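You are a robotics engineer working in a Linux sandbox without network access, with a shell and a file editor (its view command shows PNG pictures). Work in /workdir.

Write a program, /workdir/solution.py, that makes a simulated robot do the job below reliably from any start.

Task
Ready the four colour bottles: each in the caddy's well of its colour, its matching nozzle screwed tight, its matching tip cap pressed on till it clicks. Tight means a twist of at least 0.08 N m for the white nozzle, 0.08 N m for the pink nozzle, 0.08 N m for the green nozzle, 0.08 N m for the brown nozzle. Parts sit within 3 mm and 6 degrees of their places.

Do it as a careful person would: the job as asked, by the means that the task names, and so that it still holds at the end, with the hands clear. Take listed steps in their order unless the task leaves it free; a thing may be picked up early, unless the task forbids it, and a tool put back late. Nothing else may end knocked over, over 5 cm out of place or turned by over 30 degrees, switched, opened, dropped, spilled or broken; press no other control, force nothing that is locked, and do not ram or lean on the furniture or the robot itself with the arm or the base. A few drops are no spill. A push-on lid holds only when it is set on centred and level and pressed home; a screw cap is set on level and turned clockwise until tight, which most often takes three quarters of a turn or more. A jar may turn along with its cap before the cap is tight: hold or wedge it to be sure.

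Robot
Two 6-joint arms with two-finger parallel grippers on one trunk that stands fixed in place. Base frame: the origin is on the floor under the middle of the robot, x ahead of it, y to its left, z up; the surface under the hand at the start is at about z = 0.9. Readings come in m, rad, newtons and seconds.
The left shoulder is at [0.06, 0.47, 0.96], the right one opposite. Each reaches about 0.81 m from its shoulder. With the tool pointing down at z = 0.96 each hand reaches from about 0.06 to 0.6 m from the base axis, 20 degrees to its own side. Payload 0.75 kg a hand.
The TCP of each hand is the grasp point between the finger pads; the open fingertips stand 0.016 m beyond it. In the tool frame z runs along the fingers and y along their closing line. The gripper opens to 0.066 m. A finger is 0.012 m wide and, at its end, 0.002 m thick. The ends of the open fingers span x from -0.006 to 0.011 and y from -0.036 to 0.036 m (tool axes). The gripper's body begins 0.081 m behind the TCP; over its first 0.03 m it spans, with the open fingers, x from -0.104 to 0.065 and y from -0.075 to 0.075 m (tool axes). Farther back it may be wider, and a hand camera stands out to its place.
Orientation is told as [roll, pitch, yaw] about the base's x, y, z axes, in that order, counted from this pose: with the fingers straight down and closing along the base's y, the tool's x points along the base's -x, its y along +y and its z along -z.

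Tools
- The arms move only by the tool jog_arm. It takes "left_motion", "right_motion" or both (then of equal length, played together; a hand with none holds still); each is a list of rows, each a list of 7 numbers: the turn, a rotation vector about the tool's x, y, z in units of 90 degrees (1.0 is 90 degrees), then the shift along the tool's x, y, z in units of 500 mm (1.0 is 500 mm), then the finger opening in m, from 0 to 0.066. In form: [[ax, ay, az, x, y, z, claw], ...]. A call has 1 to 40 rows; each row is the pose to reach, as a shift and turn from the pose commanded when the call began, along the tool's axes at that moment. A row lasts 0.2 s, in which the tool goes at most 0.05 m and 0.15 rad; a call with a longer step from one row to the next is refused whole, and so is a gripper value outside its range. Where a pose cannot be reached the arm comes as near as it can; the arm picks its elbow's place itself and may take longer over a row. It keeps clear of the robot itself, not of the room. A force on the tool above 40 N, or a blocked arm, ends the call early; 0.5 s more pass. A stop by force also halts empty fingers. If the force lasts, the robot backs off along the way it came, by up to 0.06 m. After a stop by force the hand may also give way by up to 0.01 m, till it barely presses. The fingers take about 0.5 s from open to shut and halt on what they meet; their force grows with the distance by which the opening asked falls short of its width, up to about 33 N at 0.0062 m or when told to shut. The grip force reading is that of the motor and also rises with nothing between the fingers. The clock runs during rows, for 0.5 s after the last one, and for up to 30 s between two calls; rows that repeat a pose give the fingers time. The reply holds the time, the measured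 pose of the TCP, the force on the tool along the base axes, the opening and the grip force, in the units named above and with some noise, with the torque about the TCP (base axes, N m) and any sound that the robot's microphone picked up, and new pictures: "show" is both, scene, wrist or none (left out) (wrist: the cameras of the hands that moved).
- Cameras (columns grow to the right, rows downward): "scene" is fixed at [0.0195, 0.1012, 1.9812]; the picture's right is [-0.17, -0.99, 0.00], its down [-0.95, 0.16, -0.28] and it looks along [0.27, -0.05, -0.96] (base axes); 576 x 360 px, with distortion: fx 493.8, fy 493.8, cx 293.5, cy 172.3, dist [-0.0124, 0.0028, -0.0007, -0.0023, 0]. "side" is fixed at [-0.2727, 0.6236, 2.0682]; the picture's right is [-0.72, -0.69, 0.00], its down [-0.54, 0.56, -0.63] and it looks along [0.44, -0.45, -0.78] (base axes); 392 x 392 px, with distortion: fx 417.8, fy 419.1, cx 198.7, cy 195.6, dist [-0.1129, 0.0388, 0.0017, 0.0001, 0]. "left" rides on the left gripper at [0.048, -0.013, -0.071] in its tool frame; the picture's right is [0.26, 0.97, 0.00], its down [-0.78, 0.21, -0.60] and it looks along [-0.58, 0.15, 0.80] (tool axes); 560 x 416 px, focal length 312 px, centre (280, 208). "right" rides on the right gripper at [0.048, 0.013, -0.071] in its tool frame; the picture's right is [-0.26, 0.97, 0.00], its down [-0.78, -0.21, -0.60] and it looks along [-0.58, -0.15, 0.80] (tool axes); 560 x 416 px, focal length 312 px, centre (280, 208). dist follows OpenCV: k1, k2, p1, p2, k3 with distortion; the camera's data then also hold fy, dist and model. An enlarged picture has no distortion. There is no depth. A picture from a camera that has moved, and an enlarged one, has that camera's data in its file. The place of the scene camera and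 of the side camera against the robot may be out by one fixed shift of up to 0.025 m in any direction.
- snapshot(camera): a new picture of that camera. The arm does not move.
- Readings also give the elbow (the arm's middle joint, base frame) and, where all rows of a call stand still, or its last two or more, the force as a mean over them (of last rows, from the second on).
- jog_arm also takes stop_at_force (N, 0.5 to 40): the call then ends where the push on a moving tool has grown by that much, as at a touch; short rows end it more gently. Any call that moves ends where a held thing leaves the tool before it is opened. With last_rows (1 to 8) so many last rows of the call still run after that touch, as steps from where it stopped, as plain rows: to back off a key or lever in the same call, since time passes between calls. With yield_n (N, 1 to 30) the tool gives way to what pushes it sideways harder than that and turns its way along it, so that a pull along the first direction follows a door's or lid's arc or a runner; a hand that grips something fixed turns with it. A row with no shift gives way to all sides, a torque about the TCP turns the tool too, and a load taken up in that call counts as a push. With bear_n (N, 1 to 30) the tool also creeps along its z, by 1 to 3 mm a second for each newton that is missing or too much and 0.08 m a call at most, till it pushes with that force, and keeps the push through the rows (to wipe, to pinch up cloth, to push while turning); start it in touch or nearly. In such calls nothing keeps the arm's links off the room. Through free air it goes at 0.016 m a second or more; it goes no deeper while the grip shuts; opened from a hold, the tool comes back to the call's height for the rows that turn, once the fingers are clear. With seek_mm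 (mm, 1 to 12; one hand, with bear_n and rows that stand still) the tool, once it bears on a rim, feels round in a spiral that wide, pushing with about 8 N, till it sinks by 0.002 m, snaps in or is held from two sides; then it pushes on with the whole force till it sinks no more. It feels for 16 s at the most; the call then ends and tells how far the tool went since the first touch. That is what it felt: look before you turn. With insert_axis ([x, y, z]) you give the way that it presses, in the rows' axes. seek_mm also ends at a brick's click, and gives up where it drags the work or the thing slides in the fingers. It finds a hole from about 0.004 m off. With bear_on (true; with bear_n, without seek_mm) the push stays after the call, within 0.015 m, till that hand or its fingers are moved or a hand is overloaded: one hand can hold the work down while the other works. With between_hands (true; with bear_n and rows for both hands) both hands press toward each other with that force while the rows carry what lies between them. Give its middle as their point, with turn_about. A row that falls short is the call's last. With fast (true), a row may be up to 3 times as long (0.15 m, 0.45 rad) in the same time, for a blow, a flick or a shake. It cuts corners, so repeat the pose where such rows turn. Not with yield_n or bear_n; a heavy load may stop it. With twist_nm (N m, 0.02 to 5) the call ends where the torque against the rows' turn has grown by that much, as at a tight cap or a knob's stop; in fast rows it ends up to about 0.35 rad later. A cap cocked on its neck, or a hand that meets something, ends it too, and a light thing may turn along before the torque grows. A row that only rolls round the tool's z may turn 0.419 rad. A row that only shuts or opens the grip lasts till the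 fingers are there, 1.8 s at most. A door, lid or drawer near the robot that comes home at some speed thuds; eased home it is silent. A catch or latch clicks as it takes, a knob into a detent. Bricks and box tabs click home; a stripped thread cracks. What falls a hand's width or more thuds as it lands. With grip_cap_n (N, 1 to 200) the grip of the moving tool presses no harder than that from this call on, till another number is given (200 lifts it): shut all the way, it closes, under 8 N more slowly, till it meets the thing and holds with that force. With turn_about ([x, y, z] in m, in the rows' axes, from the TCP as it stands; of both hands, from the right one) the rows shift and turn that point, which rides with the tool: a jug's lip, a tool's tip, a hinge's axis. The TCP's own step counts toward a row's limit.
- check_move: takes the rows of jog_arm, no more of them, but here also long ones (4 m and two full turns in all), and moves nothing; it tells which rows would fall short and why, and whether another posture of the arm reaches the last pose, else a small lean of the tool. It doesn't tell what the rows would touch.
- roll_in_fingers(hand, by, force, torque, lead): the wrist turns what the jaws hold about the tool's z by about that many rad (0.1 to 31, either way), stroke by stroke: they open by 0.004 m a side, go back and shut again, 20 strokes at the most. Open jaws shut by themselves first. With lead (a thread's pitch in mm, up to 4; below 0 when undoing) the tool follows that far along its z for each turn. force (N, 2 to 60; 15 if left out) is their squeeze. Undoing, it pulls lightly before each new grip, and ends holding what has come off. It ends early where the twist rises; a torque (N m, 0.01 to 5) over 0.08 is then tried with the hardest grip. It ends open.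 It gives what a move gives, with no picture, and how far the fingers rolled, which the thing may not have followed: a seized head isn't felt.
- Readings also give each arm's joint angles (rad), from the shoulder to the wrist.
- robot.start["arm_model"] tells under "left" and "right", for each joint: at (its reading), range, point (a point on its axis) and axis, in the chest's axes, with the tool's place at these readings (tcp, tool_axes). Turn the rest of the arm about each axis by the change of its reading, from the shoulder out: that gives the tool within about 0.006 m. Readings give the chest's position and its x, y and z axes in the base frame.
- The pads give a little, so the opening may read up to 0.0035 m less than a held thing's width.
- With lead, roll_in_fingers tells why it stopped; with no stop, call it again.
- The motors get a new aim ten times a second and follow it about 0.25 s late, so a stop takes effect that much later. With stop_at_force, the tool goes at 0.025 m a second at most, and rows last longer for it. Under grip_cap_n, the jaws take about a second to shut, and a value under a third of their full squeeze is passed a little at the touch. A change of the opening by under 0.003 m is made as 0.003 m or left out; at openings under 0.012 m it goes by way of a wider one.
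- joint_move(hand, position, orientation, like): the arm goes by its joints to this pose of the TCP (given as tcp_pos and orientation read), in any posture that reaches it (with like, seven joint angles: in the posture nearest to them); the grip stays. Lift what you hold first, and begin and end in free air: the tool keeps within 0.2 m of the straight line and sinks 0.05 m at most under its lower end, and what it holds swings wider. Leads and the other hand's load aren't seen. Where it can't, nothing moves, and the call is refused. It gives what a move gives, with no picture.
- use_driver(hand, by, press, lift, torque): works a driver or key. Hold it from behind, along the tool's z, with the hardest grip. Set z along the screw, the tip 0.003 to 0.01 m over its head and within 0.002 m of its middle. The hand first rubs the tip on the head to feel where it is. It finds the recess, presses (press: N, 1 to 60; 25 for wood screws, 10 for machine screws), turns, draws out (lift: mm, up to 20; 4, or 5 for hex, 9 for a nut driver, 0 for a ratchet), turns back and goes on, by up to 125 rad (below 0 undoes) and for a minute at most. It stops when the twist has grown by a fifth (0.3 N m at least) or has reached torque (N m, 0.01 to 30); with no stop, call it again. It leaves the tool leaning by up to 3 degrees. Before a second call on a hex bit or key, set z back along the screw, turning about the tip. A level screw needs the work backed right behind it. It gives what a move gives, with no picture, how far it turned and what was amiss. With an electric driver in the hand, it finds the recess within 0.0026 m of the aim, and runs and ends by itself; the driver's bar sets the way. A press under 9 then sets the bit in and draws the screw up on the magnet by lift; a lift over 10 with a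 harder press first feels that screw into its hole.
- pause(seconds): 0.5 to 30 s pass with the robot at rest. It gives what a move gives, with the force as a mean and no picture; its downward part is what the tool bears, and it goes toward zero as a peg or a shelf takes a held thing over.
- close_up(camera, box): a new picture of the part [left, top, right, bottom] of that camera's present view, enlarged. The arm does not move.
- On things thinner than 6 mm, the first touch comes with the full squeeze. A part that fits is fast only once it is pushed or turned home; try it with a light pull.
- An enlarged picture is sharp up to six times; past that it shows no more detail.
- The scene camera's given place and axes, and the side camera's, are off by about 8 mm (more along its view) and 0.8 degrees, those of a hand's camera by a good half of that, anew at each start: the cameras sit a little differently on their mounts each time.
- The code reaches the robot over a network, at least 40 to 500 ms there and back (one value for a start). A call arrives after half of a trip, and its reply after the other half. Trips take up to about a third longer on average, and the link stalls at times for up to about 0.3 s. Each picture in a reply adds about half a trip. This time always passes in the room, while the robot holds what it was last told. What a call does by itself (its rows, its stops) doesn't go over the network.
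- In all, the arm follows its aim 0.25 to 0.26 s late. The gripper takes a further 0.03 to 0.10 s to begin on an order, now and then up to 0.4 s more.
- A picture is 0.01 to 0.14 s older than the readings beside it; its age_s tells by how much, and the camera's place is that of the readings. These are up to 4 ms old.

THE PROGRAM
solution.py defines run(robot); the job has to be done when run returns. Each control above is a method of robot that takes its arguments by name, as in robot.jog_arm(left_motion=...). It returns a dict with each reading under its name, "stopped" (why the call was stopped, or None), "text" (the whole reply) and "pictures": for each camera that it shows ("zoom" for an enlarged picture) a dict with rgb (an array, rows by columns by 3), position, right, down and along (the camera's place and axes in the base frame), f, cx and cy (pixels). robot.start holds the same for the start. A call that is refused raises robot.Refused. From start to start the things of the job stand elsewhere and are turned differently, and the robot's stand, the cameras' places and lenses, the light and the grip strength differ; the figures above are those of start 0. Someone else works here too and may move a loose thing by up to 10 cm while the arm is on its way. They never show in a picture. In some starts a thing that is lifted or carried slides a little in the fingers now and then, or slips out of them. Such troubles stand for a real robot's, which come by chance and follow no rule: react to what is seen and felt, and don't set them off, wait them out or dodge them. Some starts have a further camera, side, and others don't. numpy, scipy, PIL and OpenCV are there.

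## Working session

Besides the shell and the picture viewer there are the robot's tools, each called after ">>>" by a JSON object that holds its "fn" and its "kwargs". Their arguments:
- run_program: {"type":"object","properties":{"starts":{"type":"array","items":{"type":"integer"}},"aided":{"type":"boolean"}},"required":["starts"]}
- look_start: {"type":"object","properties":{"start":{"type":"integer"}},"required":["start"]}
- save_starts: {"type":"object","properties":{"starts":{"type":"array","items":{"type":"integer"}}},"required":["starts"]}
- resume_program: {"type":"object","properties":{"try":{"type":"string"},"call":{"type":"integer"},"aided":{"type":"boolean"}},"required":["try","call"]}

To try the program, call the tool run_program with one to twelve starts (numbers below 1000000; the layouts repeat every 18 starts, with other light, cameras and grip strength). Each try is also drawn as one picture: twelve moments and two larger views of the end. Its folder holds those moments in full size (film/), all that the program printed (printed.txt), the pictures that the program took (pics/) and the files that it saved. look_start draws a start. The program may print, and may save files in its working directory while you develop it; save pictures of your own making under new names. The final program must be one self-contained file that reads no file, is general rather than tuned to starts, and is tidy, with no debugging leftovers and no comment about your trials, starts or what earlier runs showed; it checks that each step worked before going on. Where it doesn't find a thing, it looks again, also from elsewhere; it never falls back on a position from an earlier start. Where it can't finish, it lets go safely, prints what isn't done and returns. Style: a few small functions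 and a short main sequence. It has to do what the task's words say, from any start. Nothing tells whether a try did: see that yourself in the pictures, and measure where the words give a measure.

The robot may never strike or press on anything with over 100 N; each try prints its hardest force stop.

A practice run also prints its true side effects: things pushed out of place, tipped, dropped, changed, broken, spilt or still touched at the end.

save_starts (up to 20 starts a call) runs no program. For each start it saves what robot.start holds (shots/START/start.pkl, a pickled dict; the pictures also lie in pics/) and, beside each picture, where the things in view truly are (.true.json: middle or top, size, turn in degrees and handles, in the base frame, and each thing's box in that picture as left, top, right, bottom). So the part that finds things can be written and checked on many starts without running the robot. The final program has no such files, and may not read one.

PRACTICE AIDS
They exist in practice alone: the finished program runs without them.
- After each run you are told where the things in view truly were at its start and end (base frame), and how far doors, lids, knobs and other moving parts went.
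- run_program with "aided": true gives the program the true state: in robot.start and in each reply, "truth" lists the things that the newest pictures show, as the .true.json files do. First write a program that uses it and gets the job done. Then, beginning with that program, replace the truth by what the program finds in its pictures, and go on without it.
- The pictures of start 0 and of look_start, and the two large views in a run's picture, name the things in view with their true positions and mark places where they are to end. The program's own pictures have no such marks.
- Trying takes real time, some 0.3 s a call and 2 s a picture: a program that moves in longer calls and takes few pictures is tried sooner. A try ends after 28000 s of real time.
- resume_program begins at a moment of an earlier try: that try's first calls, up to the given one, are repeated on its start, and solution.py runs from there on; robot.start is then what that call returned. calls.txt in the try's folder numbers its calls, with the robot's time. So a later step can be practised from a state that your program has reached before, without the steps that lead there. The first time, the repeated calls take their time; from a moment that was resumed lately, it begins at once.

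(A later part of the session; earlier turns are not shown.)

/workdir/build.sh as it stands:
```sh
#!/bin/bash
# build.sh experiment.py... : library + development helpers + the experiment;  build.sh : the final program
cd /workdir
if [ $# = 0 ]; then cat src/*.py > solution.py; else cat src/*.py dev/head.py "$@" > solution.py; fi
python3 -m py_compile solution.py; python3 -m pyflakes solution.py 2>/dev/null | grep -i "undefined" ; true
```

```bash
cd /workdir && cat src/g_calib.py
```

```text
# ---------------------------------------------------------------- calibration

def aim(scene, arm, eye, target):
    """Bring a hand's camera, with the fingers open, to look at the target from about this place."""
    inward = unit((arm.shoulder - eye) * [1, 1, 0]) + UP / 3
    for step in np.arange(0, 0.3, 0.02):
        for T in arm.vantages(eye + inward * step, target):
            if scene.gaps(*bulk(arm, arm.reach(T), OPEN)).min() > 0.005:
                return travel(scene, arm, T, OPEN)
    raise Trouble(f"the {arm.side} hand cannot look at {np.round(target, 2)}")


def measure_mount(scene, arm):
    """Find the camera's true place on the hand from pictures of the fingers at two openings."""
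    fits = []
    for shift in (0, 0.08, 0.16):
        travel(scene, arm, shifted(arm.home, (X + UP / 2) * shift))
        shots = []
        for opening in (0.036, OPEN):
            arm.grip(opening, show="wrist")
            shots.append((View(arm.reply["pictures"][arm.side], np.eye(4)), arm.width))
        fits.append(fit_mount(arm.listed_mount, shots[::-1]))
        if fits[-1][1] > 0.85:
            break
    arm.mount = arm.fingers_mount = max(fits, key=lambda fit: fit[1])[0]


def adjust(arms, traces, caddy):
    """Fit the joint offsets, the mounts and the caddy's place to all edges seen.

    Returns the caddy's pose and how far (pixels) each trace still misses.
    """
    def unpack(x):
        return ([a.offsets + x[3 + 17 * k:14 + 17 * k] for k, a in enumerate(arms)],
                [nudged(a.mount, x[14 + 17 * k:20 + 17 * k]) for k, a in enumerate(arms)],
                nudged(caddy, np.r_[0, 0, x[:3], 0]))

    def misses(x):
        offsets, mounts, place = unpack(x)
        sides = [arms.index(t.view.arm) for t in traces]
        return [t.misses(place, arms[k].corrected(t.view.reading, t.view.joints, offsets[k]) @ mounts[k])
                for t, k in zip(traces, sides)]

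    def residuals(x):
        drift = [between(a.fingers_mount, m) * np.repeat([3000, 15000], 3) for a, m in zip(arms, unpack(x)[1])]
        loose = [o * [120, 240, 240, 40, 40, 40, 500, 500, 1000, 1000, 1000] for o in unpack(x)[0]]
        return np.concatenate(misses(x) + drift + loose + [x[:3] * 20])

    x = least_squares(residuals, np.zeros(3 + 17 * len(arms)), x_scale=0.01, max_nfev=6).x
    (offsets, mounts, place), errors = unpack(x), [np.sqrt(np.mean(m ** 2)) for m in misses(x)]
    for arm, o, m in zip(arms, offsets, mounts):
        arm.offsets, arm.mount = o, m
    return place, errors


def find_caddy(scene):
    """Look for the caddy over the whole middle of the table, from one side after the other."""
    for x, y, arm in ((0.3, -0.1, 0), (0.3, 0.1, 1), (0.36, -0.2, 0), (0.36, 0.2, 1), (0.22, -0.02, 0)):
        aim(scene, scene.arms[arm], np.array([x, y, 1.3]), [x + 0.08, y / 3, TABLE])
        view = scene.arms[arm].look()
        trace, scene.caddy = trace_caddy(view, search_caddy(view, (0.4, y / 3), 0.24, np.arange(0, 360, 6) * DEG))
        if trace:
            return
    raise Trouble("the caddy was not found")


def caddy_traces(scene, arm):
    """Look at the caddy with the wrist in many postures, and give the edges seen each time."""
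    for off, tilt, roll, height in ((-10, 10, 0, 0.22), (25, 20, 0, 0.26), (-35, 25, 60, 0.25), (20, 30, 140, 0.22),
                                    (-20, 45, 150, 0.26), (10, 20, -70, 0.28), (-25, 30, -130, 0.26)):
        target = scene.caddy[:3, 3] - 0.03 * arm.sign * Y
        R = leaning(azimuth_of(target - arm.shoulder) + arm.sign * off * DEG, tilt * DEG, arm.sign * roll * DEG)
        ray = R @ arm.mount[:3, :3] @ unit([0, -0.22, 1])
        T = pose(R, target + ray * height / ray[2] - R @ arm.mount[:3, 3])
        poses = [shifted(T, step * unit((arm.shoulder - T[:3, 3]) * [1, 1, 0])) for step in np.arange(0, 0.3, 0.01)]
        for T in [T for T in poses if leeway(arm.reach(T)) > 0.1 and T[0, 3] < target[0]][:1]:
            travel(scene, arm, T)
            view, yaws = arm.look(), azimuth_of(scene.caddy[:3, 0]) + np.arange(-9, 10, 3) * DEG
            trace = trace_caddy(view, search_caddy(view, scene.caddy[:3, 3], 0.07, yaws))[0]
            if trace:
                yield trace


def calibrate(scene):
    """Work out where the tools and cameras truly are, relative to the caddy."""
    for arm in scene.arms:
        measure_mount(scene, arm)
    for _ in range(3):
        find_caddy(scene)
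        traces, errors = [], [np.inf]
        for trace in itertools.chain(*(caddy_traces(scene, arm) for arm in scene.arms)):
            traces.append(trace)
            scene.caddy, errors = adjust(scene.arms, traces, scene.caddy)
        views = [[t.view for t in traces if t.view.arm is arm] for arm in scene.arms]
        if max(errors) < 2.5 and min(map(len, views)) > 3:
            for arm, own in zip(scene.arms, views):
                arm.gains = grey_gains(own)
            return
        for arm in scene.arms:
            arm.offsets, arm.mount = np.zeros(11), arm.fingers_mount
    raise Trouble("the views of the caddy do not agree")


# ---------------------------------------------------------------- finding the parts

SURVEY = dict(right=[(0.25, 0.08, 0.33, -0.02), (0.26, 0.25, 0.35, 0.2), (0.44, 0.2, 0.5, 0.16),
                     (0.5, 0.34, 0.55, 0.32), (0.55, 0.47, 0.58, 0.47), (0.5, 0.62, 0.54, 0.62),
                     (0.3, 0.6, 0.36, 0.58), (0.33, 0.42, 0.38, 0.4)],
              left=[(0.25, 0.08, 0.33, 0), (0.42, 0.16, 0.48, 0.14), (0.5, 0.36, 0.5, 0.34),
                    (0.25, 0.44, 0.38, 0.38), (0.22, 0.25, 0.38, 0.25)])


def survey(scene, shift=0.0):
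    """Take pictures of the whole table; each entry of SURVEY is where a camera stands and where it looks."""
    views = []
    for arm in scene.arms:
        for x, y, to_x, to_y in SURVEY[arm.side]:
            aim(scene, arm, np.array([x - shift, (shift - y) * arm.sign, 1.31]), [to_x, -to_y * arm.sign, TABLE])
            views.append(arm.look())
            views[-1].hide(apply(scene.caddy, CADDY_BOX))
    return views


def look_at(scene, shape, spot):
    """Bring the nearest hand's camera close to a spot; returns that arm."""
    arm = scene.by_distance(spot)[0]
    aim(scene, arm, spot + UP * (0.27 + shape.length / 3) + unit((arm.shoulder - spot) * [1, 1, 0]) * 0.12, spot)
    return arm


def inspect(scene, shape, spot):
    """Look closely at a spot; if a part of this shape is there, note its pose."""
    spot = spot * [1, 1, 0] + UP * scene.floor(spot)
    around = spot + UP * shape.length / 2 + np.r_[np.eye(3), -np.eye(3)] * (shape.length / 2 + 0.02)
    view = look_at(scene, shape, spot).zoom(around)
    T, share = recognise_resting(shape, view, spot, shape.radius + 0.008)
    part = scene.parts.get((shape, colour_of(shape, view, T)))
    if share > 0.74 and part and part.T is None:
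        ray, sunk = shape.middle(T) - view.T[:3, 3], scene.floor(shape.middle(T)) - shape.foot(T)
        part.T = shifted(T, ray / ray[2] * sunk) if abs(sunk) < 0.005 else T


def search(scene, views, part):
    """Inspect the places that look most like a part in these views, until it is found."""
    for view, other in itertools.product(views, scene.known()):
        other.shape.hide(view, other.T)
    near = np.min([norm(GRID - arm.shoulder * [1, 1, 0], axis=-1) for arm in scene.arms], 0) < 0.68
    spots = likely_spots(views, part.shape, part.colour, scene.boards, near & (GRID[..., 0] > scene.front - 0.07))
    for spot in itertools.islice(spots, 5):
        if part.T is None:
            inspect(scene, part.shape, spot)


def take_stock(scene):
    """Map the boards, find the parts, and mark whatever else stands about as to be kept clear of."""
    views = survey(scene)
    scene.boards = map_boards(views)
    for shape, colour in itertools.product((BOTTLE, NOZZLE, CAP), COLOURS[::-1]):
        search(scene, views, scene.parts[shape, colour])
    for view, part in itertools.product(views, scene.known()):
        part.shape.hide(view, part.T)
    from_caddy = norm(np.maximum(abs(apply(inv(scene.caddy), GRID)) - CADDY_SIZE / 2, 0)[..., :2], axis=-1)
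    clutter = map_clutter(views, (cv2.dilate(scene.boards, disc(0.02)) > 0) | (from_caddy < 0.015)
                          | (GRID[..., 0] < scene.front + 0.05))
    outside, inside = (cv2.distanceTransform(mask, cv2.DIST_L2, 5) * CELL for mask in (1 - clutter, clutter))
    scene.clutter = outside - inside, TABLE + np.clip(1.5 * (from_caddy - 0.02), 0, 0.28)


def find(scene, part):
    """Make sure that a part's pose is known, looking again if it was lost."""
    if part.T is None and part.last_seen is not None:
        inspect(scene, part.shape, part.last_seen)
    for shift in (0, 0.05):
        if part.T is None:
            search(scene, survey(scene, shift), part)
    if part.T is None:
        raise Trouble(f"the {part} was not found")


def observe(scene, arm, part, slack=RESTING):
    """Correct a part's pose from an enlarged picture; False if it is not seen where it should be."""
    view = scene.mask(arm.zoom(apply(part.T, part.shape.points)), part)
    T, share = fit_shape(part.shape, view, part.T, slack)
    if share > 0.6:
        part.T = T
    return share > 0.6


def check_hold(scene, arm):
    """See how the held part sits in the fingers."""
    part, axes = arm.held, arm.tool[:3, :3]
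    part.T = arm.tool @ arm.hold.H
    if not arm.gripping:
        raise Trouble(f"the {part} slipped out of the fingers")
    view = arm.zoom(apply(part.T, part.shape.points))
    T, share = fit_shape(part.shape, view, part.T, GRIPPED, axes)
    if share < 0.8:
        poses = [arm.tool @ pose(turn(Y * a)) @ arm.hold.H for a in np.arange(-60, 61, 6) * DEG]
        T, share = best_fit([(T, share), recognise(part.shape, view, poses, 0.012, GRIPPED, axes, axes.T[::2])])
    if share < 0.5:
        raise Trouble(f"the {part} is not seen in the fingers")
    part.T, arm.hold.H = T, inv(arm.tool) @ T
```

```bash
cd /workdir && cat src/h_job.py src/z_main.py dev/head.py dev/m1.py dev/x5.py lg.sh
```

```text
# ---------------------------------------------------------------- moving a part

def close_in(arm, tool):
    """Move straight along the fingers to a pose, having settled just short of it."""
    arm.glide(backed(tool, 0.014))
    arm.settle(backed(tool, 0.014))
    arm.glide(tool, 0.006)
    arm.settle(tool, tries=2)


def let_go(arm):
    """Stop pushing, open the fingers and draw them back."""
    arm.follow([arm.tool])
    arm.grip(min(max(arm.hold.opening, arm.width + 0.005), OPEN))
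    arm.held = None
    arm.glide(backed(arm.tool), 0.012)
    arm.hold = None


def pick(scene, arm, part, hold):
    """Take a part, after a last look at it, and lift it."""
    planned, tool = part.T, best_way(scene, arm, part, part.T, hold)[1]
    travel(scene, arm, backed(tool), hold.opening)
    if not observe(scene, arm, part):
        part.lose()
        raise Trouble(f"the {part} is no longer where it was")
    arm.hold, arm.heard = copy.copy(hold), ""
    close_in(arm, part.T @ inv(planned) @ tool)
    arm.grip(0)
    if abs(arm.width + 0.001 - hold.width) > 0.003:
        part.lose()
        raise Trouble(f"the fingers missed the {part}")
    arm.held, part.seated, part.turned = part, False, 0
    arm.glide(shifted(arm.tool, UP * 0.03), 0.01)
    check_hold(scene, arm)


def hover(scene, arm, goal, height):
    """Carry the held part to a height above the goal."""
    tool = best_way(scene, arm, arm.held, goal, arm.hold)[1]
    if tool is None:
        raise Trouble(f"the {arm.held} cannot be set down as it is held")
    travel(scene, arm, shifted(tool, UP * height))


def lower(arm, goal, sunk):
    """Lower the held part to the goal, straight over the last stretch; returns how far above it it stays."""
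    R = turn(np.cross((arm.tool @ arm.hold.H)[:3, 2], goal[:3, 2])) @ arm.tool[:3, :3]
    tool = pose(R, goal[:3, 3] - R @ arm.hold.H[:3, 3])
    arm.glide(shifted(tool, UP * (sunk + 0.004)), 0.008)
    arm.settle(shifted(tool, UP * (sunk + 0.004)))
    arm.follow(line(shifted(tool, UP * (sunk + 0.004)), shifted(tool, -UP * 0.002), 0.003, 0.1))
    for force in (4, 8):
        if arm.tool[2, 3] > tool[2, 3] + 0.0015:
            arm.follow([shifted(tool, -UP * 0.002)] * 2, -UP * force)
    if sunk and arm.tool[2, 3] > tool[2, 3] + 0.003:
        arm.seek(0.004)
    arm.held.T = arm.tool @ arm.hold.H
    return arm.held.T[2, 3] - goal[2, 3]


def set_down(scene, arm, rest):
    """Set the held part down on the table."""
    hover(scene, arm, rest, 0.015)
    check_hold(scene, arm)
    lower(arm, rest, 0)
    arm.held.T = rest
    let_go(arm)


def set_in(scene, arm):
    """Set the held part into its place, and keep hold of it."""
    part = arm.held
    for _ in range(3):
        hover(scene, arm, scene.place_of(part), part.shape.sunk + 0.016)
        check_hold(scene, arm)
        if part.seat:
            part.seat.T[2, 3] = scene.final_height(part.seat)
            observe(scene, arm, part.seat, SEATED)
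        if lower(arm, scene.place_of(part), part.shape.sunk) < 0.004:
            part.T, part.seated, arm.held = scene.place_of(part), True, None
            return
        arm.glide(shifted(arm.tool, UP * 0.02))
    raise Trouble(f"the {part} does not go into its place")


def bring(scene, part):
    """Take a part to its place, by way of the table if need be; returns the arm that has it there."""
    for _ in range(4):
        find(scene, part)
        arm, hold, rest = plan(scene, part)
        pick(scene, arm, part, hold)
        if rest is None:
            set_in(scene, arm)
            return arm
        set_down(scene, arm, rest)
    raise Trouble(f"the {part} cannot be brought to its place")


def confirm(scene, arm, part):
    """See that a part that has been let go sits upright in its place."""
    place, slack = scene.place_of(part), RESTING if part.shape is CAP else ASKEW
    for second in (False, True):
        part.T = place
        seen = observe(scene, look_at(scene, part.shape, part.middle) if second else arm, part, slack)
        off = part.middle - part.shape.middle(place)
        if seen and norm(off[:2]) < 0.005 and off[2] < 0.004 and angle(part.T[:3, 2], UP) < 9 * DEG:
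            return
    part.seated = False
    if not seen:
        part.lose()
    raise Trouble(f"the {part} does not sit in its place")


def seat(scene, part):
    """Bring a part to its place, let go of it, and see that it stays there."""
    arm = bring(scene, part)
    let_go(arm)
    confirm(scene, arm, part)


# ---------------------------------------------------------------- screwing and pressing

THREAD, TIGHT = 540 * DEG, 0.08


def longest_stroke(scene, part):
    """The arm and the hold that turn a nozzle farthest in one go, and the spins that it passes, clockwise."""
    strokes = []
    for arm, hold in itertools.product(scene.arms, [hold for hold in holds(NOZZLE) if hold.lean < 0.8]):
        spins, run, last = -np.arange(70) * 7.9 * DEG, [], None
        for spin in spins:
            tool = spun(pose(p=part.T[:3, 3]), spin) @ inv(hold.H)
            cost, q = effort(scene, arm, [tool, backed(tool)], hold.opening, part), arm.reach(tool)
            run = [] if cost > 4 else (run[-18:] if run and abs(q - last).max() < 0.35 else []) + [(spin, cost)]
            last = q
            if len(run) > 2:
                worth = len(run) - 18 * hold.lean - 2.5 * np.mean([cost for spin, cost in run])
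                strokes.append((worth, arm, hold, np.array([spin for spin, cost in run])))
    if not strokes:
        raise Trouble(f"the {part} cannot be turned from any side")
    return max(strokes, key=lambda stroke: stroke[0])[1:]


def stroke(arm, tools, push):
    """Grip, push, turn through the tool poses and open; returns the last one reached and whether the twist rose."""
    arm.settle(tools[0], 0.001, tries=3)
    arm.grip(0)
    if abs(arm.width + 0.001 - arm.hold.width) > 0.003:
        raise Trouble("the fingers missed the nozzle")
    arm.follow(tools[:1] * 2, push)
    try:
        arm.follow(tools + tools[-1:], push, twist_nm=TIGHT * 1.25)
    except Stopped as stop:
        if "torque grew" not in str(stop):
            raise
    reached, tight = np.argmin([norm(between(arm.tool, T)[:3]) for T in tools]), bool(arm.reply["stopped"])
    arm.follow([arm.tool] * 2)
    arm.grip(arm.hold.opening)
    return reached, tight


def screw(scene, part):
    """Turn a nozzle clockwise till it is tight, pressing the bottle into its well so that it cannot turn along."""
    arm, hold, spins = longest_stroke(scene, part)
    push = -UP * 17 + scene.caddy[:3, 0] * 3

    def tool(spin, turned):
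        height = scene.place_of(part)[2, 3] + 0.002 - NOZZLE.draw * min(turned / THREAD, 1)
        return spun(pose(p=[*part.T[:2, 3], height]), spin) @ inv(hold.H)

    travel(scene, arm, backed(tool(spins[0], part.turned)), hold.opening)
    observe(scene, arm, part)
    arm.hold, limit, stops = hold, part.turned + THREAD + 300 * DEG, 0
    close_in(arm, tool(spins[0], part.turned))
    while stops < 2 and part.turned < limit:
        reached, tight = stroke(arm, [tool(spin, part.turned + spins[0] - spin) for spin in spins], push)
        part.turned, stops = part.turned + spins[0] - spins[reached], (stops + 1) * tight
        arm.follow([tool(spin, part.turned) for spin in spins[reached::-1]])
    let_go(arm)
    part.T[2, 3] = scene.final_height(part)
    drawn = observe(scene, arm, part) and part.T[2, 3] < scene.final_height(part) + NOZZLE.draw / 2
    if not (stops and (drawn or part.turned > 0.8 * THREAD)):
        confirm(scene, arm, part)
        raise Trouble(f"the {part} is not tight yet")


def press(arm):
    """Push straight down, harder and harder, till a click is heard."""
    tool = arm.tool
    for force in (8, 14, 20, 25, 30):
        if "snap" not in arm.heard and arm.tool[2, 3] > tool[2, 3] - 0.005:
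            arm.follow([tool] * 3, -UP * force)
    arm.follow([arm.tool] * 2)
    return "snap" in arm.heard


def press_top(scene, part):
    """Press on the top of a cap with the shut fingertips; returns the arm and whether it clicked."""
    tips = [Hold((CAP.length, 0, 0, 0), lean * DEG, roll) for lean in (0, 15, 30) for roll in (0, np.pi)]
    ways = costs(scene, part, pose(p=part.T[:3, 3]), itertools.product(scene.arms, tips))
    if not ways:
        raise Trouble(f"the {part} cannot be pressed")
    arm, hold = min(ways, key=ways.get)
    tool = best_way(scene, arm, part, pose(p=part.T[:3, 3]), hold)[1]
    travel(scene, arm, backed(tool), 0.03)
    before = part.middle
    observe(scene, arm, part)
    arm.grip(0)
    arm.hold, arm.heard = hold, ""
    close_in(arm, shifted(tool, part.middle - before + UP * 0.002))
    arm.glide(shifted(arm.tool, -UP * 0.002))
    clicked = press(arm)
    arm.glide(backed(arm.tool), 0.012)
    arm.grip(0.03)
    arm.hold = None
    return arm, clicked


# ---------------------------------------------------------------- the job

def ready_bottle(scene, part):
    seat(scene, part)


def ready_nozzle(scene, part):
    if not part.seated:
        seat(scene, part)
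    screw(scene, part)


def ready_cap(scene, part):
    if part.seated:
        arm, clicked = press_top(scene, part)
    else:
        arm = bring(scene, part)
        clicked = press(arm)
        let_go(arm)
    if not clicked:
        confirm(scene, arm, part)
        raise Trouble(f"the {part} did not click")


def put_aside(scene, arm):
    """Lower the held part onto a free spot, in whatever way suits the hold."""
    part = arm.held
    rests = [part.shape.resting(spot, tilt, azimuth * DEG) for spot in free_spots(scene, part)
             for tilt in part.shape.tilts[:2] for azimuth in range(0, 360, 45 if tilt else 360)]
    rest = min(rests, key=lambda T: best_way(scene, arm, part, T, arm.hold)[0] + 3 * angle(T[:3, 2], UP))
    hover(scene, arm, rest, 0.015)
    lower(arm, rest, 0)


def recover(scene):
    """After a mishap: note what was dropped, put down what is still held, and free the hands."""
    for arm in scene.arms:
        if arm.held:
            try:
                arm.grip(0)
                if arm.gripping:
                    put_aside(scene, arm)
            except Trouble as trouble:
                print(trouble)
            arm.held.T = arm.tool @ arm.hold.H
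            arm.held.lose()
        if arm.hold:
            let_go(arm)


def attempt(scene, step, *things, tries=5):
    """Do a step, recovering and trying again after a mishap; tells whether it worked."""
    for _ in range(tries):
        try:
            recover(scene)
            step(scene, *things)
            return True
        except (Trouble, scene.refusal) as trouble:
            print(trouble)
            if "force" in str(trouble):
                scene.bumps += [arm.tool for arm in scene.arms]
    return False


def park(scene):
    for arm in scene.arms:
        travel(scene, arm, arm.home, OPEN)


def run(robot):
    scene = Scene(robot)
    if attempt(scene, calibrate, tries=2) and attempt(scene, take_stock, tries=2):
        for shape, step in ((BOTTLE, ready_bottle), (NOZZLE, ready_nozzle), (CAP, ready_cap)):
            for part in (scene.parts[shape, colour] for colour in COLOURS[::-1]):
                part.done = (part.seat is None or part.seat.done) and attempt(scene, step, part)
    attempt(scene, park)
    undone = [str(part) for part in scene.parts.values() if not part.done]
    print("Not done: " + ", ".join(undone) if undone else "All four bottles are ready.")


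import builtins, pickle, time, os, sys, traceback, functools
np.set_printoptions(precision=3, suppress=True, linewidth=220)
D = dict(n=0, calls=0, t=0., truth={}, depth=0, scene=None, draw=True)
def log(*a):
    with open('log.txt', 'a') as f: builtins.print('%4d %5.0f' % (D['calls'], D['t']), '  ' * D['depth'], *a, file=f)
def extra(r):
    return ' | '.join(l for l in r['text'].split('\n') if not l.startswith(('left_', 'right_', 'chest', 't:', 'left joints', 'right joints', 'left joint', 'right joint')))
class Spy:
    def __init__(s, robot):
        s.robot, s.start, s.Refused = robot, dict(robot.start), robot.Refused; s.note(robot.start); D['extra'] = 0
        if 'left' not in robot.start.get('pictures', {}) or 'right' not in robot.start['pictures']:
            s.start['pictures'] = {side: robot.snapshot(camera=side)['pictures'][side] for side in ('left', 'right')}; D['extra'] = 2
    def note(s, r):
        D['t'] = r.get('t', D['t'])
        for t in r.get('truth', []):
            n = t['name'].replace('squeeze ', ''); o = D['truth'].get(n); D['truth'][n] = t
            held = D['scene'] and any(str(a.held) == n for a in D['scene'].arms)
            if o and not held and n != D.get('cur') and norm(np.subtract(o['centre'], t['centre'])) > .006: log('## MOVED', n, o['centre'], '->', t['centre'], 'tilt', t.get('tilt'))
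    def __getattr__(s, name):
        def call(**k):
            r = getattr(s.robot, name)(**k); D['calls'] += 1; s.note(r)
            if r['stopped'] or 'heard' in r['text']: log('!!', name, r['stopped'], extra(r)[:250])
            return r
        return call
def mm(v): return np.round(np.asarray(v) * 1e3, 1)
def tru(part):
    t = D['truth'].get(str(part))
    return '' if t is None or part.T is None else 'est-truth %s z%.4f tilt %s/%.0f' % (mm(part.middle - t['centre']), t['centre'][2], t['tilt'], angle(part.T[:3, 2], UP) / DEG)
def draw(view, items, name):
    im = np.clip(view.image, 0, 255).astype(np.uint8)[..., ::-1].copy()
    im[view.free < 1] = im[view.free < 1] // 4 * 3 + np.array([60, 0, 0], np.uint8)
    for shape, T in items:
        for q in np.clip(shape.outline(view, T)[1], -9, 2000): cv2.circle(im, (int(q[0] * 4) - 2, int(q[1] * 4) - 2), 4, (0, 255, 255), -1, cv2.LINE_AA, 2)
    cv2.imwrite('d%04d_%s.jpg' % (D['calls'], name), im[::-1, ::-1])
def pack(v): return dict(rgb=np.clip(v.image, 0, 255).astype(np.uint8), f=v.f, cx=v.centre[0], cy=v.centre[1], T=v.T, free=v.free.astype(np.uint8))
def wrap(name, before=None, after=None):
    f = globals()[name]
    def g(*a, **k):
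        c = before(*a, **k) if before else None
        D['depth'] += 1
        try: r = f(*a, **k)
        finally: D['depth'] -= 1
        if after: after(r, c, *a, **k)
        return r
    globals()[name] = g
def _fit(r, c, shape, view, T, *a, **k):
    if len(a) < 3: D['fit'] = (shape, view, T, r, a)
def _rec(r, c, shape, view, poses, *a, **k): D['fit'] = (shape, view, poses[len(poses) // 2], r, a[1:])
def fitlog(tag, part=None):
    shape, view, T, (T2, q), a = D['fit']; draw(view, [(shape, T2)], tag.replace(' ', '_'))
    pickle.dump((shape.name, pack(view), T, T2, q, a), open('f%04d.pkl' % D['calls'], 'wb'))
    log(tag, 'share %.2f' % q, 'moved', mm(shape.middle(T2) - shape.middle(T)), '%.1fdeg' % (angle(T[:3, 2], T2[:3, 2]) / DEG), tru(part) if part else '')
def st(arm, tag):
    log(tag, arm.side, 'p', mm(arm.tool[:3, 3]), 'F', arm.force, 'M', arm.torque, 'w %.1f' % (arm.width * 1e3))
wrap('fit_shape', after=_fit); wrap('recognise', after=_rec)
wrap('recognise_resting', after=lambda r, c, shape, view, spot, span: D.update(fit=(shape, view, shape.resting(spot, 0, 0), r, ())))
wrap('inspect', after=lambda r, c, sc, shape, spot: fitlog('inspect %s %s' % (shape.name, colour_of(shape, D['fit'][1], D['fit'][3][0])), sc.parts.get((shape, colour_of(shape, D['fit'][1], D['fit'][3][0])))))
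wrap('observe', after=lambda r, c, sc, arm, part, *a: fitlog('observe %s' % part, part))
wrap('check_hold', after=lambda r, c, sc, arm: fitlog('hold %s' % arm.held, arm.held))
wrap('adjust', after=lambda r, c, *a: D.update(cal=np.round(r[1], 1)))
wrap('fit_mount', after=lambda r, c, *a: log('mount %.2f' % r[1]))
wrap('calibrate', after=lambda r, c, sc: log('calibrated', D['cal'], sc.caddy[:3, 3], D['truth'].get('colour caddy', {}).get('centre'), [a.gains for a in sc.arms]))
wrap('plan', after=lambda r, c, sc, part: log('plan', part, r[0].side, 'lean %.0f' % (r[1].lean / DEG), 'roll', int(r[1].H[1, 1] < 0) , None if r[2] is None else r[2][:3, 2:].T.ravel()))
wrap('lower', after=lambda r, c, arm, *a: st(arm, 'lowered %.1f' % (r * 1e3)))
wrap('close_in', after=lambda r, c, arm, tool: st(arm, 'closed in %s' % mm(between(tool, arm.tool)[3:])))
wrap('longest_stroke', after=lambda r, c, *a: log('stroke', r[0].side, 'lean %.0f' % (r[1].lean / DEG), round((r[2][0] - r[2][-1]) / DEG)))
wrap('stroke', after=lambda r, c, arm, tools, push: st(arm, 'stroke %s/%d %s' % (r[0], len(tools) - 1, r[1])))
wrap('press', after=lambda r, c, arm, *a: st(arm, 'pressed %s' % r))
_follow = Arm.follow
def follow(self, path, push=np.zeros(3), **o):
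    _follow(self, path, push, **o)
    if norm(push) and len(path) < 4 and push[2] != -17 or len(path) > 3 and norm(push): st(self, 'push %s off %s %s' % (push.round(0), mm(between(path[-1], self.tool)[3:]), (between(path[-1], self.tool)[:3] / DEG).round(1)))
Arm.follow = follow
_settle, _send, _seek = Arm.settle, Arm.send, Arm.seek
def settle(self, goal, *a, **k):
    D['trail'] = [mm(between(goal, self.tool)[3:])]; D['goal'] = goal
    try: _settle(self, goal, *a, **k)
    finally: trail, D['goal'] = D['trail'], None
    with open('settle.txt', 'a') as f: builtins.print(D['calls'], self.side, *['%.1f,%.1f,%.1f' % tuple(t) for t in trail], '| fr', mm(self.friction), 'trim', mm(self.trim), file=f)
def send(self, aims, **o):
    _send(self, aims, **o)
    if D.get('goal') is not None: D['trail'].append(mm(between(D['goal'], self.tool)[3:]))
def seek(self, r):
    st(self, 'seek from'); _seek(self, r); st(self, 'seek to'); log('!! seek', extra(self.reply)[:300])
Arm.settle, Arm.send, Arm.seek = settle, send, seek
def save(scene, name):
    pickle.dump((scene.caddy, scene.boards, scene.clutter, None, {str(p): {k: v for k, v in p.__dict__.items() if k not in ('shape', 'seat')} for p in scene.parts.values()},
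                 [{k: v for k, v in a.__dict__.items() if k in ('mount', 'offsets', 'biases', 'aim', 'opening', 'lead', 'fingers_mount', 'friction', 'trim', 'gains')} for a in scene.arms], D['calls']), open(name, 'wb'))
def restore(scene, name):
    scene.caddy, scene.boards, scene.clutter, _, P, A, D['calls'] = pickle.load(open(name, 'rb'))
    D['calls'] += D['extra']
    for p in scene.parts.values(): p.__dict__.update(P[str(p)])
    for a, d in zip(scene.arms, A): a.__dict__.update(d); a.read(a.robot.start)
def mark(scene, tag=''):
    save(scene, 's%04d.pkl' % D['calls']); log('== saved', tag)
def print(*a): log('PRINT', *a)
_attempt = attempt
def attempt(scene, step, *things, **k):
    D['scene'], D['cur'] = scene, things and str(things[0])
    ok = _attempt(scene, step, *things, **k)
    if things: things[0].done = ok
    mark(scene, '%s %s %s' % (step.__name__, D['cur'] or '', ok)); return ok
_run = run
def run(robot):
    try:
        try: _run(Spy(robot))
        except Exception: log(traceback.format_exc()); sys.stdout.write('CRASH at %d\n' % D['calls'])
        sc = D['scene']
        cv2.imwrite('clutter.png', np.dstack([sc.boards * 255, (sc.clutter[0] <= 0) * (sc.clutter[1] - .8) * 600, sc.boards * 0]).astype(np.uint8)[::-1, ::-1])
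        sys.stdout.write('undone: %s\n' % [str(p) for p in sc.parts.values() if not p.done])
    except Exception as e: sys.stdout.write('DEV %r\n' % e)
def run(robot):
  try:
    scene = Scene(Spy(robot)); restore(scene, '/workdir/runs/035_start8/s0499.pkl')
    clutter = (scene.clutter[0] == 0).astype(np.uint8)
    scene.clutter = scene.clutter[0] - cv2.distanceTransform(clutter, cv2.DIST_L2, 5) * CELL, scene.clutter[1]
    _lower = globals()['lower']; offs = [(.002, .002, 0), (-.002, .0015, 0), (0, -.003, 0), (.0015, 0, 0)]
    def lower(arm, goal, sunk): return _lower(arm, shifted(goal, offs.pop(0)) if sunk and offs else goal, sunk)
    globals()['lower'] = lower
    attempt(scene, ready_nozzle, scene.parts[NOZZLE, 'white'])
    for c in COLOURS[::-1]: attempt(scene, ready_cap, scene.parts[CAP, c])
    attempt(scene, park)
  except Exception: log(traceback.format_exc())
#!/bin/bash
# lg.sh run : only the unusual lines of a log
grep -v "torque grew\|heard: snap" runs/$1/log.txt | awk '/PRINT|!!|##|Trace|Error|False/ && !/stroke/ {print; next} /share 0\.[0-6]/ && !/inspect/ {print}' | cut -c1-${2:-170}
```

```bash
cd /workdir && ./build.sh dev/x5.py && ls runs | tail -5
```

```text
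034_start7
034_start8
034_start9
035_start8
036_start8
```

>>> {"fn": "resume_program", "kwargs": {"try": "035_start8", "call": 499, "aided": true}}

```text
start 8: the program ran to its end; ended at 1511 s after 303 calls; force stops 1, the hardest at 44 N; side effects: none; picture: runs/037_start8/film.png
truly, at the start (base frame, m): colour caddy middle [0.434, -0.048, 0.921], turned -101.0 degrees; white squeeze bottle middle [0.448, 0.207, 0.967], turned 46.0 degrees; pink squeeze bottle middle [0.36, 0.19, 0.967], turned -92.0 degrees; green squeeze bottle middle [0.36, 0.28, 0.967], turned -84.0 degrees; brown squeeze bottle middle [0.45, 0.28, 0.967], turned -76.0 degrees; white nozzle middle [0.445, -0.36, 0.93], turned -90.0 degrees; pink nozzle middle [0.292, -0.353, 0.911], turned -180.0 degrees; green nozzle middle [0.509, -0.444, 0.915], turned -114.0 degrees; brown nozzle middle [0.437, -0.31, 0.93], turned -90.0 degrees; white tip cap middle [0.399, -0.368, 0.914], turned -153.0 degrees; pink tip cap middle [0.297, -0.428, 0.906], turned -138.0 degrees; green tip cap middle [0.514, -0.55, 0.906], turned 72.0 degrees; brown tip cap middle [0.359, -0.378, 0.914], turned -136.0 degrees; nozzle board middle [0.405, -0.335, 0.907], turned -90.0 degrees; digital scale tare button middle [0.594, 0.43, 0.919], slid to -0.0 (shut 0.0, open 0.002); bottle board middle [0.405, 0.235, 0.904], turned -90.0 degrees
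truly, at the end (base frame, m): colour caddy middle [0.434, -0.048, 0.921], turned -101.0 degrees; white squeeze bottle middle [0.46, 0.05, 0.971], turned 2.0 degrees; pink squeeze bottle middle [0.446, -0.016, 0.971], turned -63.0 degrees; green squeeze bottle middle [0.434, -0.082, 0.971], turned -77.0 degrees; brown squeeze bottle middle [0.421, -0.15, 0.971], turned -83.0 degrees; white nozzle middle [0.46, 0.05, 1.041], turned 154.0 degrees; pink nozzle middle [0.446, -0.016, 1.041], turned -26.0 degrees; green nozzle middle [0.434, -0.082, 1.041], turned 1.0 degrees; brown nozzle middle [0.421, -0.15, 1.041], turned 76.0 degrees; white tip cap middle [0.46, 0.05, 1.062], turned -129.0 degrees; pink tip cap middle [0.446, -0.016, 1.062], turned -32.0 degrees; green tip cap middle [0.434, -0.082, 1.062], turned -140.0 degrees; brown tip cap middle [0.421, -0.15, 1.062], turned 178.0 degrees; nozzle board middle [0.405, -0.335, 0.907], turned -90.0 degrees; nozzle cap middle [0.612, -0.584, 1.061], turned -70.0 degrees; bottle board middle [0.405, 0.235, 0.904], turned -90.0 degrees
truly, parts that move: digital scale tare button slides from 0 (shut) to 2 (open) mm: -0 at the start, -0 to -0 on the way, -0 at the end
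```

```bash
cd /workdir && cut -c1-200 runs/037_start8/log.txt | grep -v "stroke\|push \[" ; cut -c1-220 runs/037_start8/settle.txt | head -50
```

```text
 501   908  plan white nozzle right lean 45 roll 0 None
 505   925  observe white nozzle share 0.98 moved [ 0.   1.  -1.1] 0.2deg est-truth [-0.8 -5.6  1.6] z0.9300 tilt 0/0
 512   932  closed in [ 0.   0.6 -0.7] right p [ 439.2 -363.4  926.9] F [-3.4 -0.7  2.4] M [-0.06  0.06 -0.02] w 41.0
 515   935  hold white nozzle share 0.99 moved [0.1 0.2 0.2] 0.8deg est-truth [-0.6 -5.7  0.7] z0.9600 tilt 0/1
 519   948  hold white nozzle share 0.96 moved [-0.6 -0.  -2.4] 0.5deg est-truth [ 1.4 -6.6 -0.4] z1.0730 tilt 1/0
 520   948  observe white bottle share 0.83 moved [-0.6 -1.6 -0. ] 0.2deg est-truth [ 1.4 -6.8  0.5] z0.9710 tilt 0/1
 528   957  lowered -2.7 right p [ 461.2   38.9 1040.6] F [-0.3 -1.8  6. ] M [ 0.01 -0.18  0.01] w 28.8
 532   961  observe white nozzle share 0.96 moved [-0.8 -0.6  0.2] 0.2deg est-truth [ 2.1 -6.5  0.3] z1.0450 tilt 0/0
 537   978  observe white nozzle share 0.92 moved [-0.7  0.6  0.5] 0.7deg est-truth [ 1.4 -5.9  0.8] z1.0450 tilt 0/1
 548   989  closed in [-0.6  0.4  0.4] left p [ 457.5   44.5 1044.4] F [ 4.1 -6.5  2.2] M [ 0.07  0.03 -0.02] w 41.8
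 588  1079    !! jog_arm stopped in row 18 (left hand): the torque grew by the amount asked; the commanded pose is now the measured one stopped in row 18 (left hand): the torque grew by the amount ask
 595  1091    !! jog_arm stopped in row 5 (left hand): the torque grew by the amount asked; the commanded pose is now the measured one stopped in row 5 (left hand): the torque grew by the amount asked
 602  1099  observe white nozzle share 0.87 moved [1.  0.  0.5] 0.3deg est-truth [ 1.5 -5.8  0.1] z1.0410 tilt 0/1
 602  1099  == saved ready_nozzle white nozzle True
 602  1099  plan brown tip cap right lean 90 roll 0 None
 606  1113  observe brown tip cap share 0.98 moved [-0.2 -0.9  2.2] 0.2deg est-truth [-0.5 -5.7 -1.2] z0.9150 tilt 90/90
 615  1122  closed in [ 0.4  0.  -0.1] right p [ 362.1 -382.8  927. ] F [ 0.  -0.3  0.7] M [ 0.   -0.01  0.02] w 17.6
 618  1125  hold brown tip cap share 0.98 moved [-0.5 -0.2  0.4] 0.4deg est-truth [-0.3 -5.3 -0. ] z0.9430 tilt 90/90
 622  1138  hold brown tip cap share 0.99 moved [-0.3  0.  -0.2] 0.8deg est-truth [ 1.  -5.8  0.3] z1.0900 tilt 1/2
 623  1138  observe brown nozzle share 0.47 moved [-2.2  0.7  0.1] 0.2deg est-truth [ 0.5 -5.2 -0.4] z1.0410 tilt 0/1
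 630  1147    seek from right p [ 408.4 -148.7 1075.7] F [-1.8 -0.9 17.8] M [-0.06 -0.16 -0.06] w 12.0
 631  1164    seek to right p [ 407.8 -150.4 1076.4] F [ 1.  -0.9  8.9] M [-0.04 -0.13  0.04] w 12.0
 631  1164    !! seek the right tool went since the first touch: [-0.0004, -0.0019, 0.0005]
 631  1164  lowered 9.8 right p [ 407.8 -150.4 1076.4] F [ 1.  -0.9  8.9] M [-0.04 -0.13  0.04] w 12.0
 634  1166  hold brown tip cap share 0.91 moved [0.  0.4 0.3] 0.5deg est-truth [ 0.7 -5.3  0. ] z1.0720 tilt 3/3
 635  1166  observe brown nozzle share 0.93 moved [-0.6  0.3  0.2] 0.3deg est-truth [-0.1 -4.9 -0.2] z1.0410 tilt 0/1
 646  1178    !! jog_arm None heard: snap
 646  1178  lowered -1.3 right p [ 409.6 -152.3 1064.8] F [ 0.5 -0.8 15.4] M [-0.08 -0.26 -0.04] w 12.0
 647  1179  pressed True right p [ 410.  -150.9 1065.2] F [ 0.5 -0.8  7.9] M [-0.08 -0.07 -0.13] w 12.0
 650  1183  == saved ready_cap brown tip cap True
 650  1183  plan green tip cap right lean 90 roll 0 None
 654  1206  observe green tip cap share 1.00 moved [-1.1 -0.1  3.1] 0.3deg est-truth [-1.2 -7.9  0.9] z0.9060 tilt 90/89
 655  1208    ## MOVED titanium dioxide bottle [0.605, -0.582, 0.975] -> [0.612, -0.584, 0.975] tilt 0
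 655  1208    ## MOVED nozzle cap [0.606, -0.582, 1.062] -> [0.612, -0.584, 1.061] tilt 0
 656  1209    !! jog_arm stopped in row 1 (right hand): the force on the tool passed its limit at 44 N (the readings are from after the stop); the commanded pose is now the measured one stops so far: 
 656  1209  PRINT the right arm was stopped in row 1 (right hand): the force on the tool passed its limit at 44 N (the readings are from after the stop); the commanded pose is now the measured one
 659  1213  plan green tip cap right lean 45 roll 1 None
 663  1246  observe green tip cap share 0.27 moved [ 1.8  2.4 -1.2] 4.5deg est-truth [ 46.8 -22.9  -0.1] z0.9070 tilt 90/89
 663  1246  PRINT the green tip cap is no longer where it was
 666  1254  inspect tip cap white share 0.23 moved [ 12.5 -14.2  -3.5] 89.9deg est-truth [-1.  -4.8  1.1] z0.9150 tilt 90/90
 703  1337  inspect tip cap green share 0.94 moved [ 2.4 -0.8 -7. ] 90.0deg est-truth [-1.2 -7.5 -0.5] z0.9070 tilt 90/90
 703  1337  plan green tip cap right lean 90 roll 0 None
 705  1344  observe green tip cap share 0.99 moved [-0.9  0.1  0.5] 0.3deg est-truth [-2.1 -7.4  0. ] z0.9070 tilt 90/90
 715  1354  closed in [0.9 1.7 0.7] right p [ 464.1 -537.8  919.5] F [ 1.2  0.2 -1.2] M [-0.04  0.04  0.06] w 21.8
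 718  1357  hold green tip cap share 1.00 moved [ 0.1 -1.6  0.5] 0.3deg est-truth [-2.3 -6.8  1.5] z0.9370 tilt 90/90
 723  1374  hold green tip cap share 1.01 moved [ 0.4 -0.4  0.1] 1.2deg est-truth [ 1.  -5.7  0.3] z1.0950 tilt 1/2
 724  1374  observe green nozzle share 0.23 moved [-0.6  0.4  0.1] 0.0deg est-truth [ 1.  -6.2 -0.4] z1.0410 tilt 0/0
 729  1380  lowered 0.5 right p [ 424.2  -85.6 1067.8] F [0.4 0.9 2.4] M [-0.09  0.06  0.03] w 12.0
 731  1383    !! jog_arm None heard: snap | stops so far: 1, the hardest at 44 N
 732  1384  pressed True right p [ 424.3  -85.  1066.3] F [-0.4 -0.6  3.2] M [ 0.13 -0.09 -0.05] w 12.0
 735  1388  == saved ready_cap green tip cap True
 735  1388  plan pink tip cap right lean 90 roll 0 None
 739  1404  observe pink tip cap share 1.01 moved [-0.4  0.3  0.1] 0.3deg est-truth [-0.6 -5.6  0.2] z0.9060 tilt 90/90
 744  1410  closed in [-0.2  0.3 -0.8] right p [ 298.1 -435.4  917.2] F [-1.9 -0.3 -0.3] M [-0.01  0.06 -0.01] w 22.0
 747  1412  hold pink tip cap share 0.99 moved [ 0.4 -0.2  1.5] 0.3deg est-truth [-1.2 -4.6  0.3] z0.9360 tilt 90/90
 751  1428  hold pink tip cap share 1.01 moved [ 0.1  0.  -0. ] 0.6deg est-truth [ 1.5 -5.5 -0.4] z1.0970 tilt 1/1
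 752  1428  observe pink nozzle share 0.37 moved [-0.5  0.  -0. ] 0.1deg est-truth [ 2.9 -5.7 -0.4] z1.0410 tilt 0/0
 759  1436  lowered 0.3 right p [ 438.4  -23.4 1065.3] F [-0.5 -0.1  2.6] M [0.   0.02 0.02] w 12.0
 762  1440    !! jog_arm None heard: snap | stops so far: 1, the hardest at 44 N
 763  1441  pressed True right p [ 437.3  -22.3 1063.8] F [0.2 2.5 4.1] M [0.05 0.04 0.02] w 12.0
 766  1445  == saved ready_cap pink tip cap True
 766  1445  plan white tip cap right lean 90 roll 0 None
 770  1459  observe white tip cap share 1.00 moved [ 0.7 -0.9 -0.6] 0.1deg est-truth [-0.3 -5.7  0.5] z0.9150 tilt 90/90
 781  1470  closed in [-0.9  2.  -0.5] right p [ 400.4 -371.4  926.8] F [ 2.1  0.5 -0.1] M [-0.02  0.    0.03] w 22.0
 784  1473  hold white tip cap share 1.00 moved [-0.1  0.3  1.6] 0.4deg est-truth [-0.6 -5.3  0.7] z0.9460 tilt 90/90
 788  1486  hold white tip cap share 0.99 moved [-0.2 -0.1  0. ] 0.4deg est-truth [ 2.  -5.6 -0.6] z1.0940 tilt 1/1
 789  1486  observe white nozzle share 0.40 moved [-0.2  0.1 -0. ] 0.1deg est-truth [ 1.5 -5.8 -0.4] z1.0410 tilt 0/1
 793  1492  lowered -0.0 right p [ 451.3   41.1 1065.4] F [0.8 0.4 6.3] M [-0.02 -0.09 -0.04] w 12.0
 795  1494    !! jog_arm None heard: snap | stops so far: 1, the hardest at 44 N
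 796  1496  pressed True right p [ 451.3   41.4 1064.5] F [ 0.5 -1.   2.9] M [ 0.07 -0.08  0.01] w 12.0
 799  1499  == saved ready_cap white tip cap True
 802  1511  == saved park  True
511 right 1.2,0.2,-4.2 3.9,0.7,-2.6 1.0,-1.6,-3.3 -0.1,-1.2,-0.5 0.1,2.0,-0.6 -0.3,0.6,-0.5 | fr [ 8.6  9.2  7.8  3.7  3.6 11.8] trim [ 10.9 -11.2   7.1  -9.8  13.2  10.8]
512 right 0.0,0.6,-0.7 | fr [ 8.6  9.2  7.8  3.7  3.6 11.8] trim [ 10.9 -11.2   7.1  -9.8  13.2  10.8]
526 right -3.9,-0.7,4.1 -0.9,-1.9,-1.2 -0.6,-1.5,-4.4 -1.2,2.2,-1.5 -3.8,-0.3,-3.4 -0.2,-0.3,-0.5 | fr [ 7.2 14.2 10.4  1.1 10.1  6. ] trim [  9.1 -13.7  11.8 -11.1  -1.7   8.7]
545 left -2.9,0.5,5.1 -2.3,0.2,2.6 -1.0,0.9,0.8 -0.8,1.6,-4.0 0.3,1.0,-2.1 1.3,0.2,-1.4 -0.3,0.7,-1.8 -1.4,-1.3,-0.0 | fr [ 6.  15.  12.9  2.7  3.4  4.5] trim [ -2.2   7.1 -15.1   1.5   7.3   4.3]
548 left -0.7,-1.2,-1.0 -0.1,-0.7,0.1 -0.6,0.4,0.4 | fr [ 6.4 14.7 15.   4.6  3.4  5.8] trim [ -1.7   5.3 -12.7   3.4   7.3   3. ]
548 left -0.6,0.4,0.4 | fr [ 6.4 14.7 15.   4.6  3.4  5.8] trim [ -1.7   5.3 -12.7   3.4   7.3   3. ]
557 left -0.6,-1.3,2.3 -0.1,0.0,1.6 -1.3,-1.3,-4.2 0.2,-0.5,-3.5 | fr [ 6.5 11.7 15.   2.5  8.3  4.8] trim [ -0.4   4.7 -11.9   4.8   7.9   4. ]
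567 left -0.9,1.1,3.5 0.1,-1.3,0.6 -1.7,0.6,-3.3 0.3,-0.5,-0.2 | fr [ 6.8 14.1 11.   1.8  4.1  4.5] trim [  0.7   7.1 -14.1   4.1   6.    4.2]
573 left 0.7,0.4,-0.5 | fr [ 6.8 14.1 11.   1.8  4.1  4.5] trim [  0.7   7.1 -14.1   4.1   6.    4.2]
579 left -0.0,0.5,0.0 | fr [ 6.8 14.1 11.   1.8  4.1  4.5] trim [  0.7   7.1 -14.1   4.1   6.    4.2]
585 left 0.4,0.2,-0.6 | fr [ 6.8 14.1 11.   1.8  4.1  4.5] trim [  0.7   7.1 -14.1   4.1   6.    4.2]
592 left -0.6,0.2,-1.8 -0.4,0.3,-0.6 | fr [ 5.6 15.  15.   0.5  6.5  2.3] trim [ 1.2  1.2 -4.  -3.1  2.5  2.2]
614 right -1.8,-0.3,-4.7 -2.3,-1.4,0.5 0.0,1.0,-1.0 1.0,0.1,1.5 0.7,-0.3,1.2 0.5,0.0,-1.2 -0.9,-0.5,-1.8 0.8,-0.1,0.4 | fr [8.2 9.  6.6 2.3 0.5 5.7] trim [  6.6 -16.6   7.5  -6.1   0.3  12.2]
615 right 0.4,0.0,-0.1 | fr [8.2 9.  6.6 2.3 0.5 5.7] trim [  6.6 -16.6   7.5  -6.1   0.3  12.2]
627 right -1.4,0.4,2.9 -1.4,-0.2,-1.3 0.5,-1.2,-0.4 -0.6,0.4,0.9 | fr [ 7.2 15.   8.6  2.4  6.9  8.5] trim [ 5.9 -7.7 -2.5 -7.6 10.8  1.4]
643 right 0.1,-0.4,-12.4 -0.3,0.1,-10.2 -1.0,0.5,-5.1 0.6,0.0,-1.3 -0.0,-2.1,-1.6 0.8,2.9,-4.7 0.8,2.3,-5.2 0.2,0.1,-3.4 | fr [ 6.  10.2 10.2  7.3 13.1  3.7] trim [  0.2  -9.2 -15.3 -12.9  18.4  -1.8]
712 right 0.2,0.9,-5.2 0.1,0.8,-3.4 1.7,-0.2,3.0 0.4,0.8,1.0 0.5,0.6,-0.2 0.6,-1.4,-1.1 0.4,-0.6,-1.0 | fr [9.3 9.4 7.5 3.1 2.4 4.8] trim [-1.4 -7.9  3.7  0.2  0.3 -6.6]
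715 right 0.6,-1.0,0.1 -0.1,-0.9,-1.5 0.9,1.7,0.7 | fr [8.6 9.5 8.6 1.6 2.2 4.3] trim [  0.3 -10.    4.9   0.1   0.5  -3.2]
728 right -0.8,0.3,3.7 4.1,-2.1,-0.6 1.8,-1.0,1.4 -0.2,-0.6,0.7 | fr [ 6.5 12.3  9.1  0.5  2.2  6.7] trim [ 5.8 -7.2  8.4 -1.3  4.6 -0.9]
741 right -2.5,-0.5,-3.4 -0.3,-0.1,-1.0 | fr [6.5 9.2 6.9 0.5 3.2 7.2] trim [  5.8 -10.3   6.2  -1.3   3.6  -0.3]
744 right -0.6,0.5,-1.1 -1.5,0.3,0.2 -0.2,0.3,-0.8 | fr [7.9 6.6 7.3 0.5 1.5 4.9] trim [ 4.4 -9.7  4.2 -0.6  2.8 -2.6]
758 right -0.1,-1.1,5.6 1.1,-0.9,1.3 -0.1,0.2,-2.0 -0.1,2.0,-0.2 0.2,1.1,1.6 0.2,-0.5,-0.6 | fr [ 6.5 11.8  9.9  3.   3.7  4.6] trim [ 5.  -8.  12.5 -7.1  5.   5. ]
778 right -1.6,0.0,-3.3 -1.2,0.1,-2.9 -2.3,-0.4,0.2 1.4,0.4,1.9 0.1,-0.7,0.2 -1.1,-0.9,-0.9 -0.8,-0.8,-0.6 -0.1,-0.2,-0.5 | fr [7.4 9.2 8.8 3.9 2.6 6.3] trim [  4.1 -12.    9.7  -2.8  -0.9   0.3]
781 right -0.7,-0.2,-1.1 0.4,-1.5,-0.8 -0.9,2.0,-0.5 | fr [7.4 8.5 4.8 1.7 0.5 6.3] trim [  4.1 -12.7   7.8  -0.5   0.9   0.3]
791 right 0.9,-2.3,7.3 0.3,-0.1,0.5 | fr [ 6.2 12.5  4.8  2.9  1.6  4.5] trim [ 5.3 -8.7  7.8 -1.8  2.  -1.5]
```

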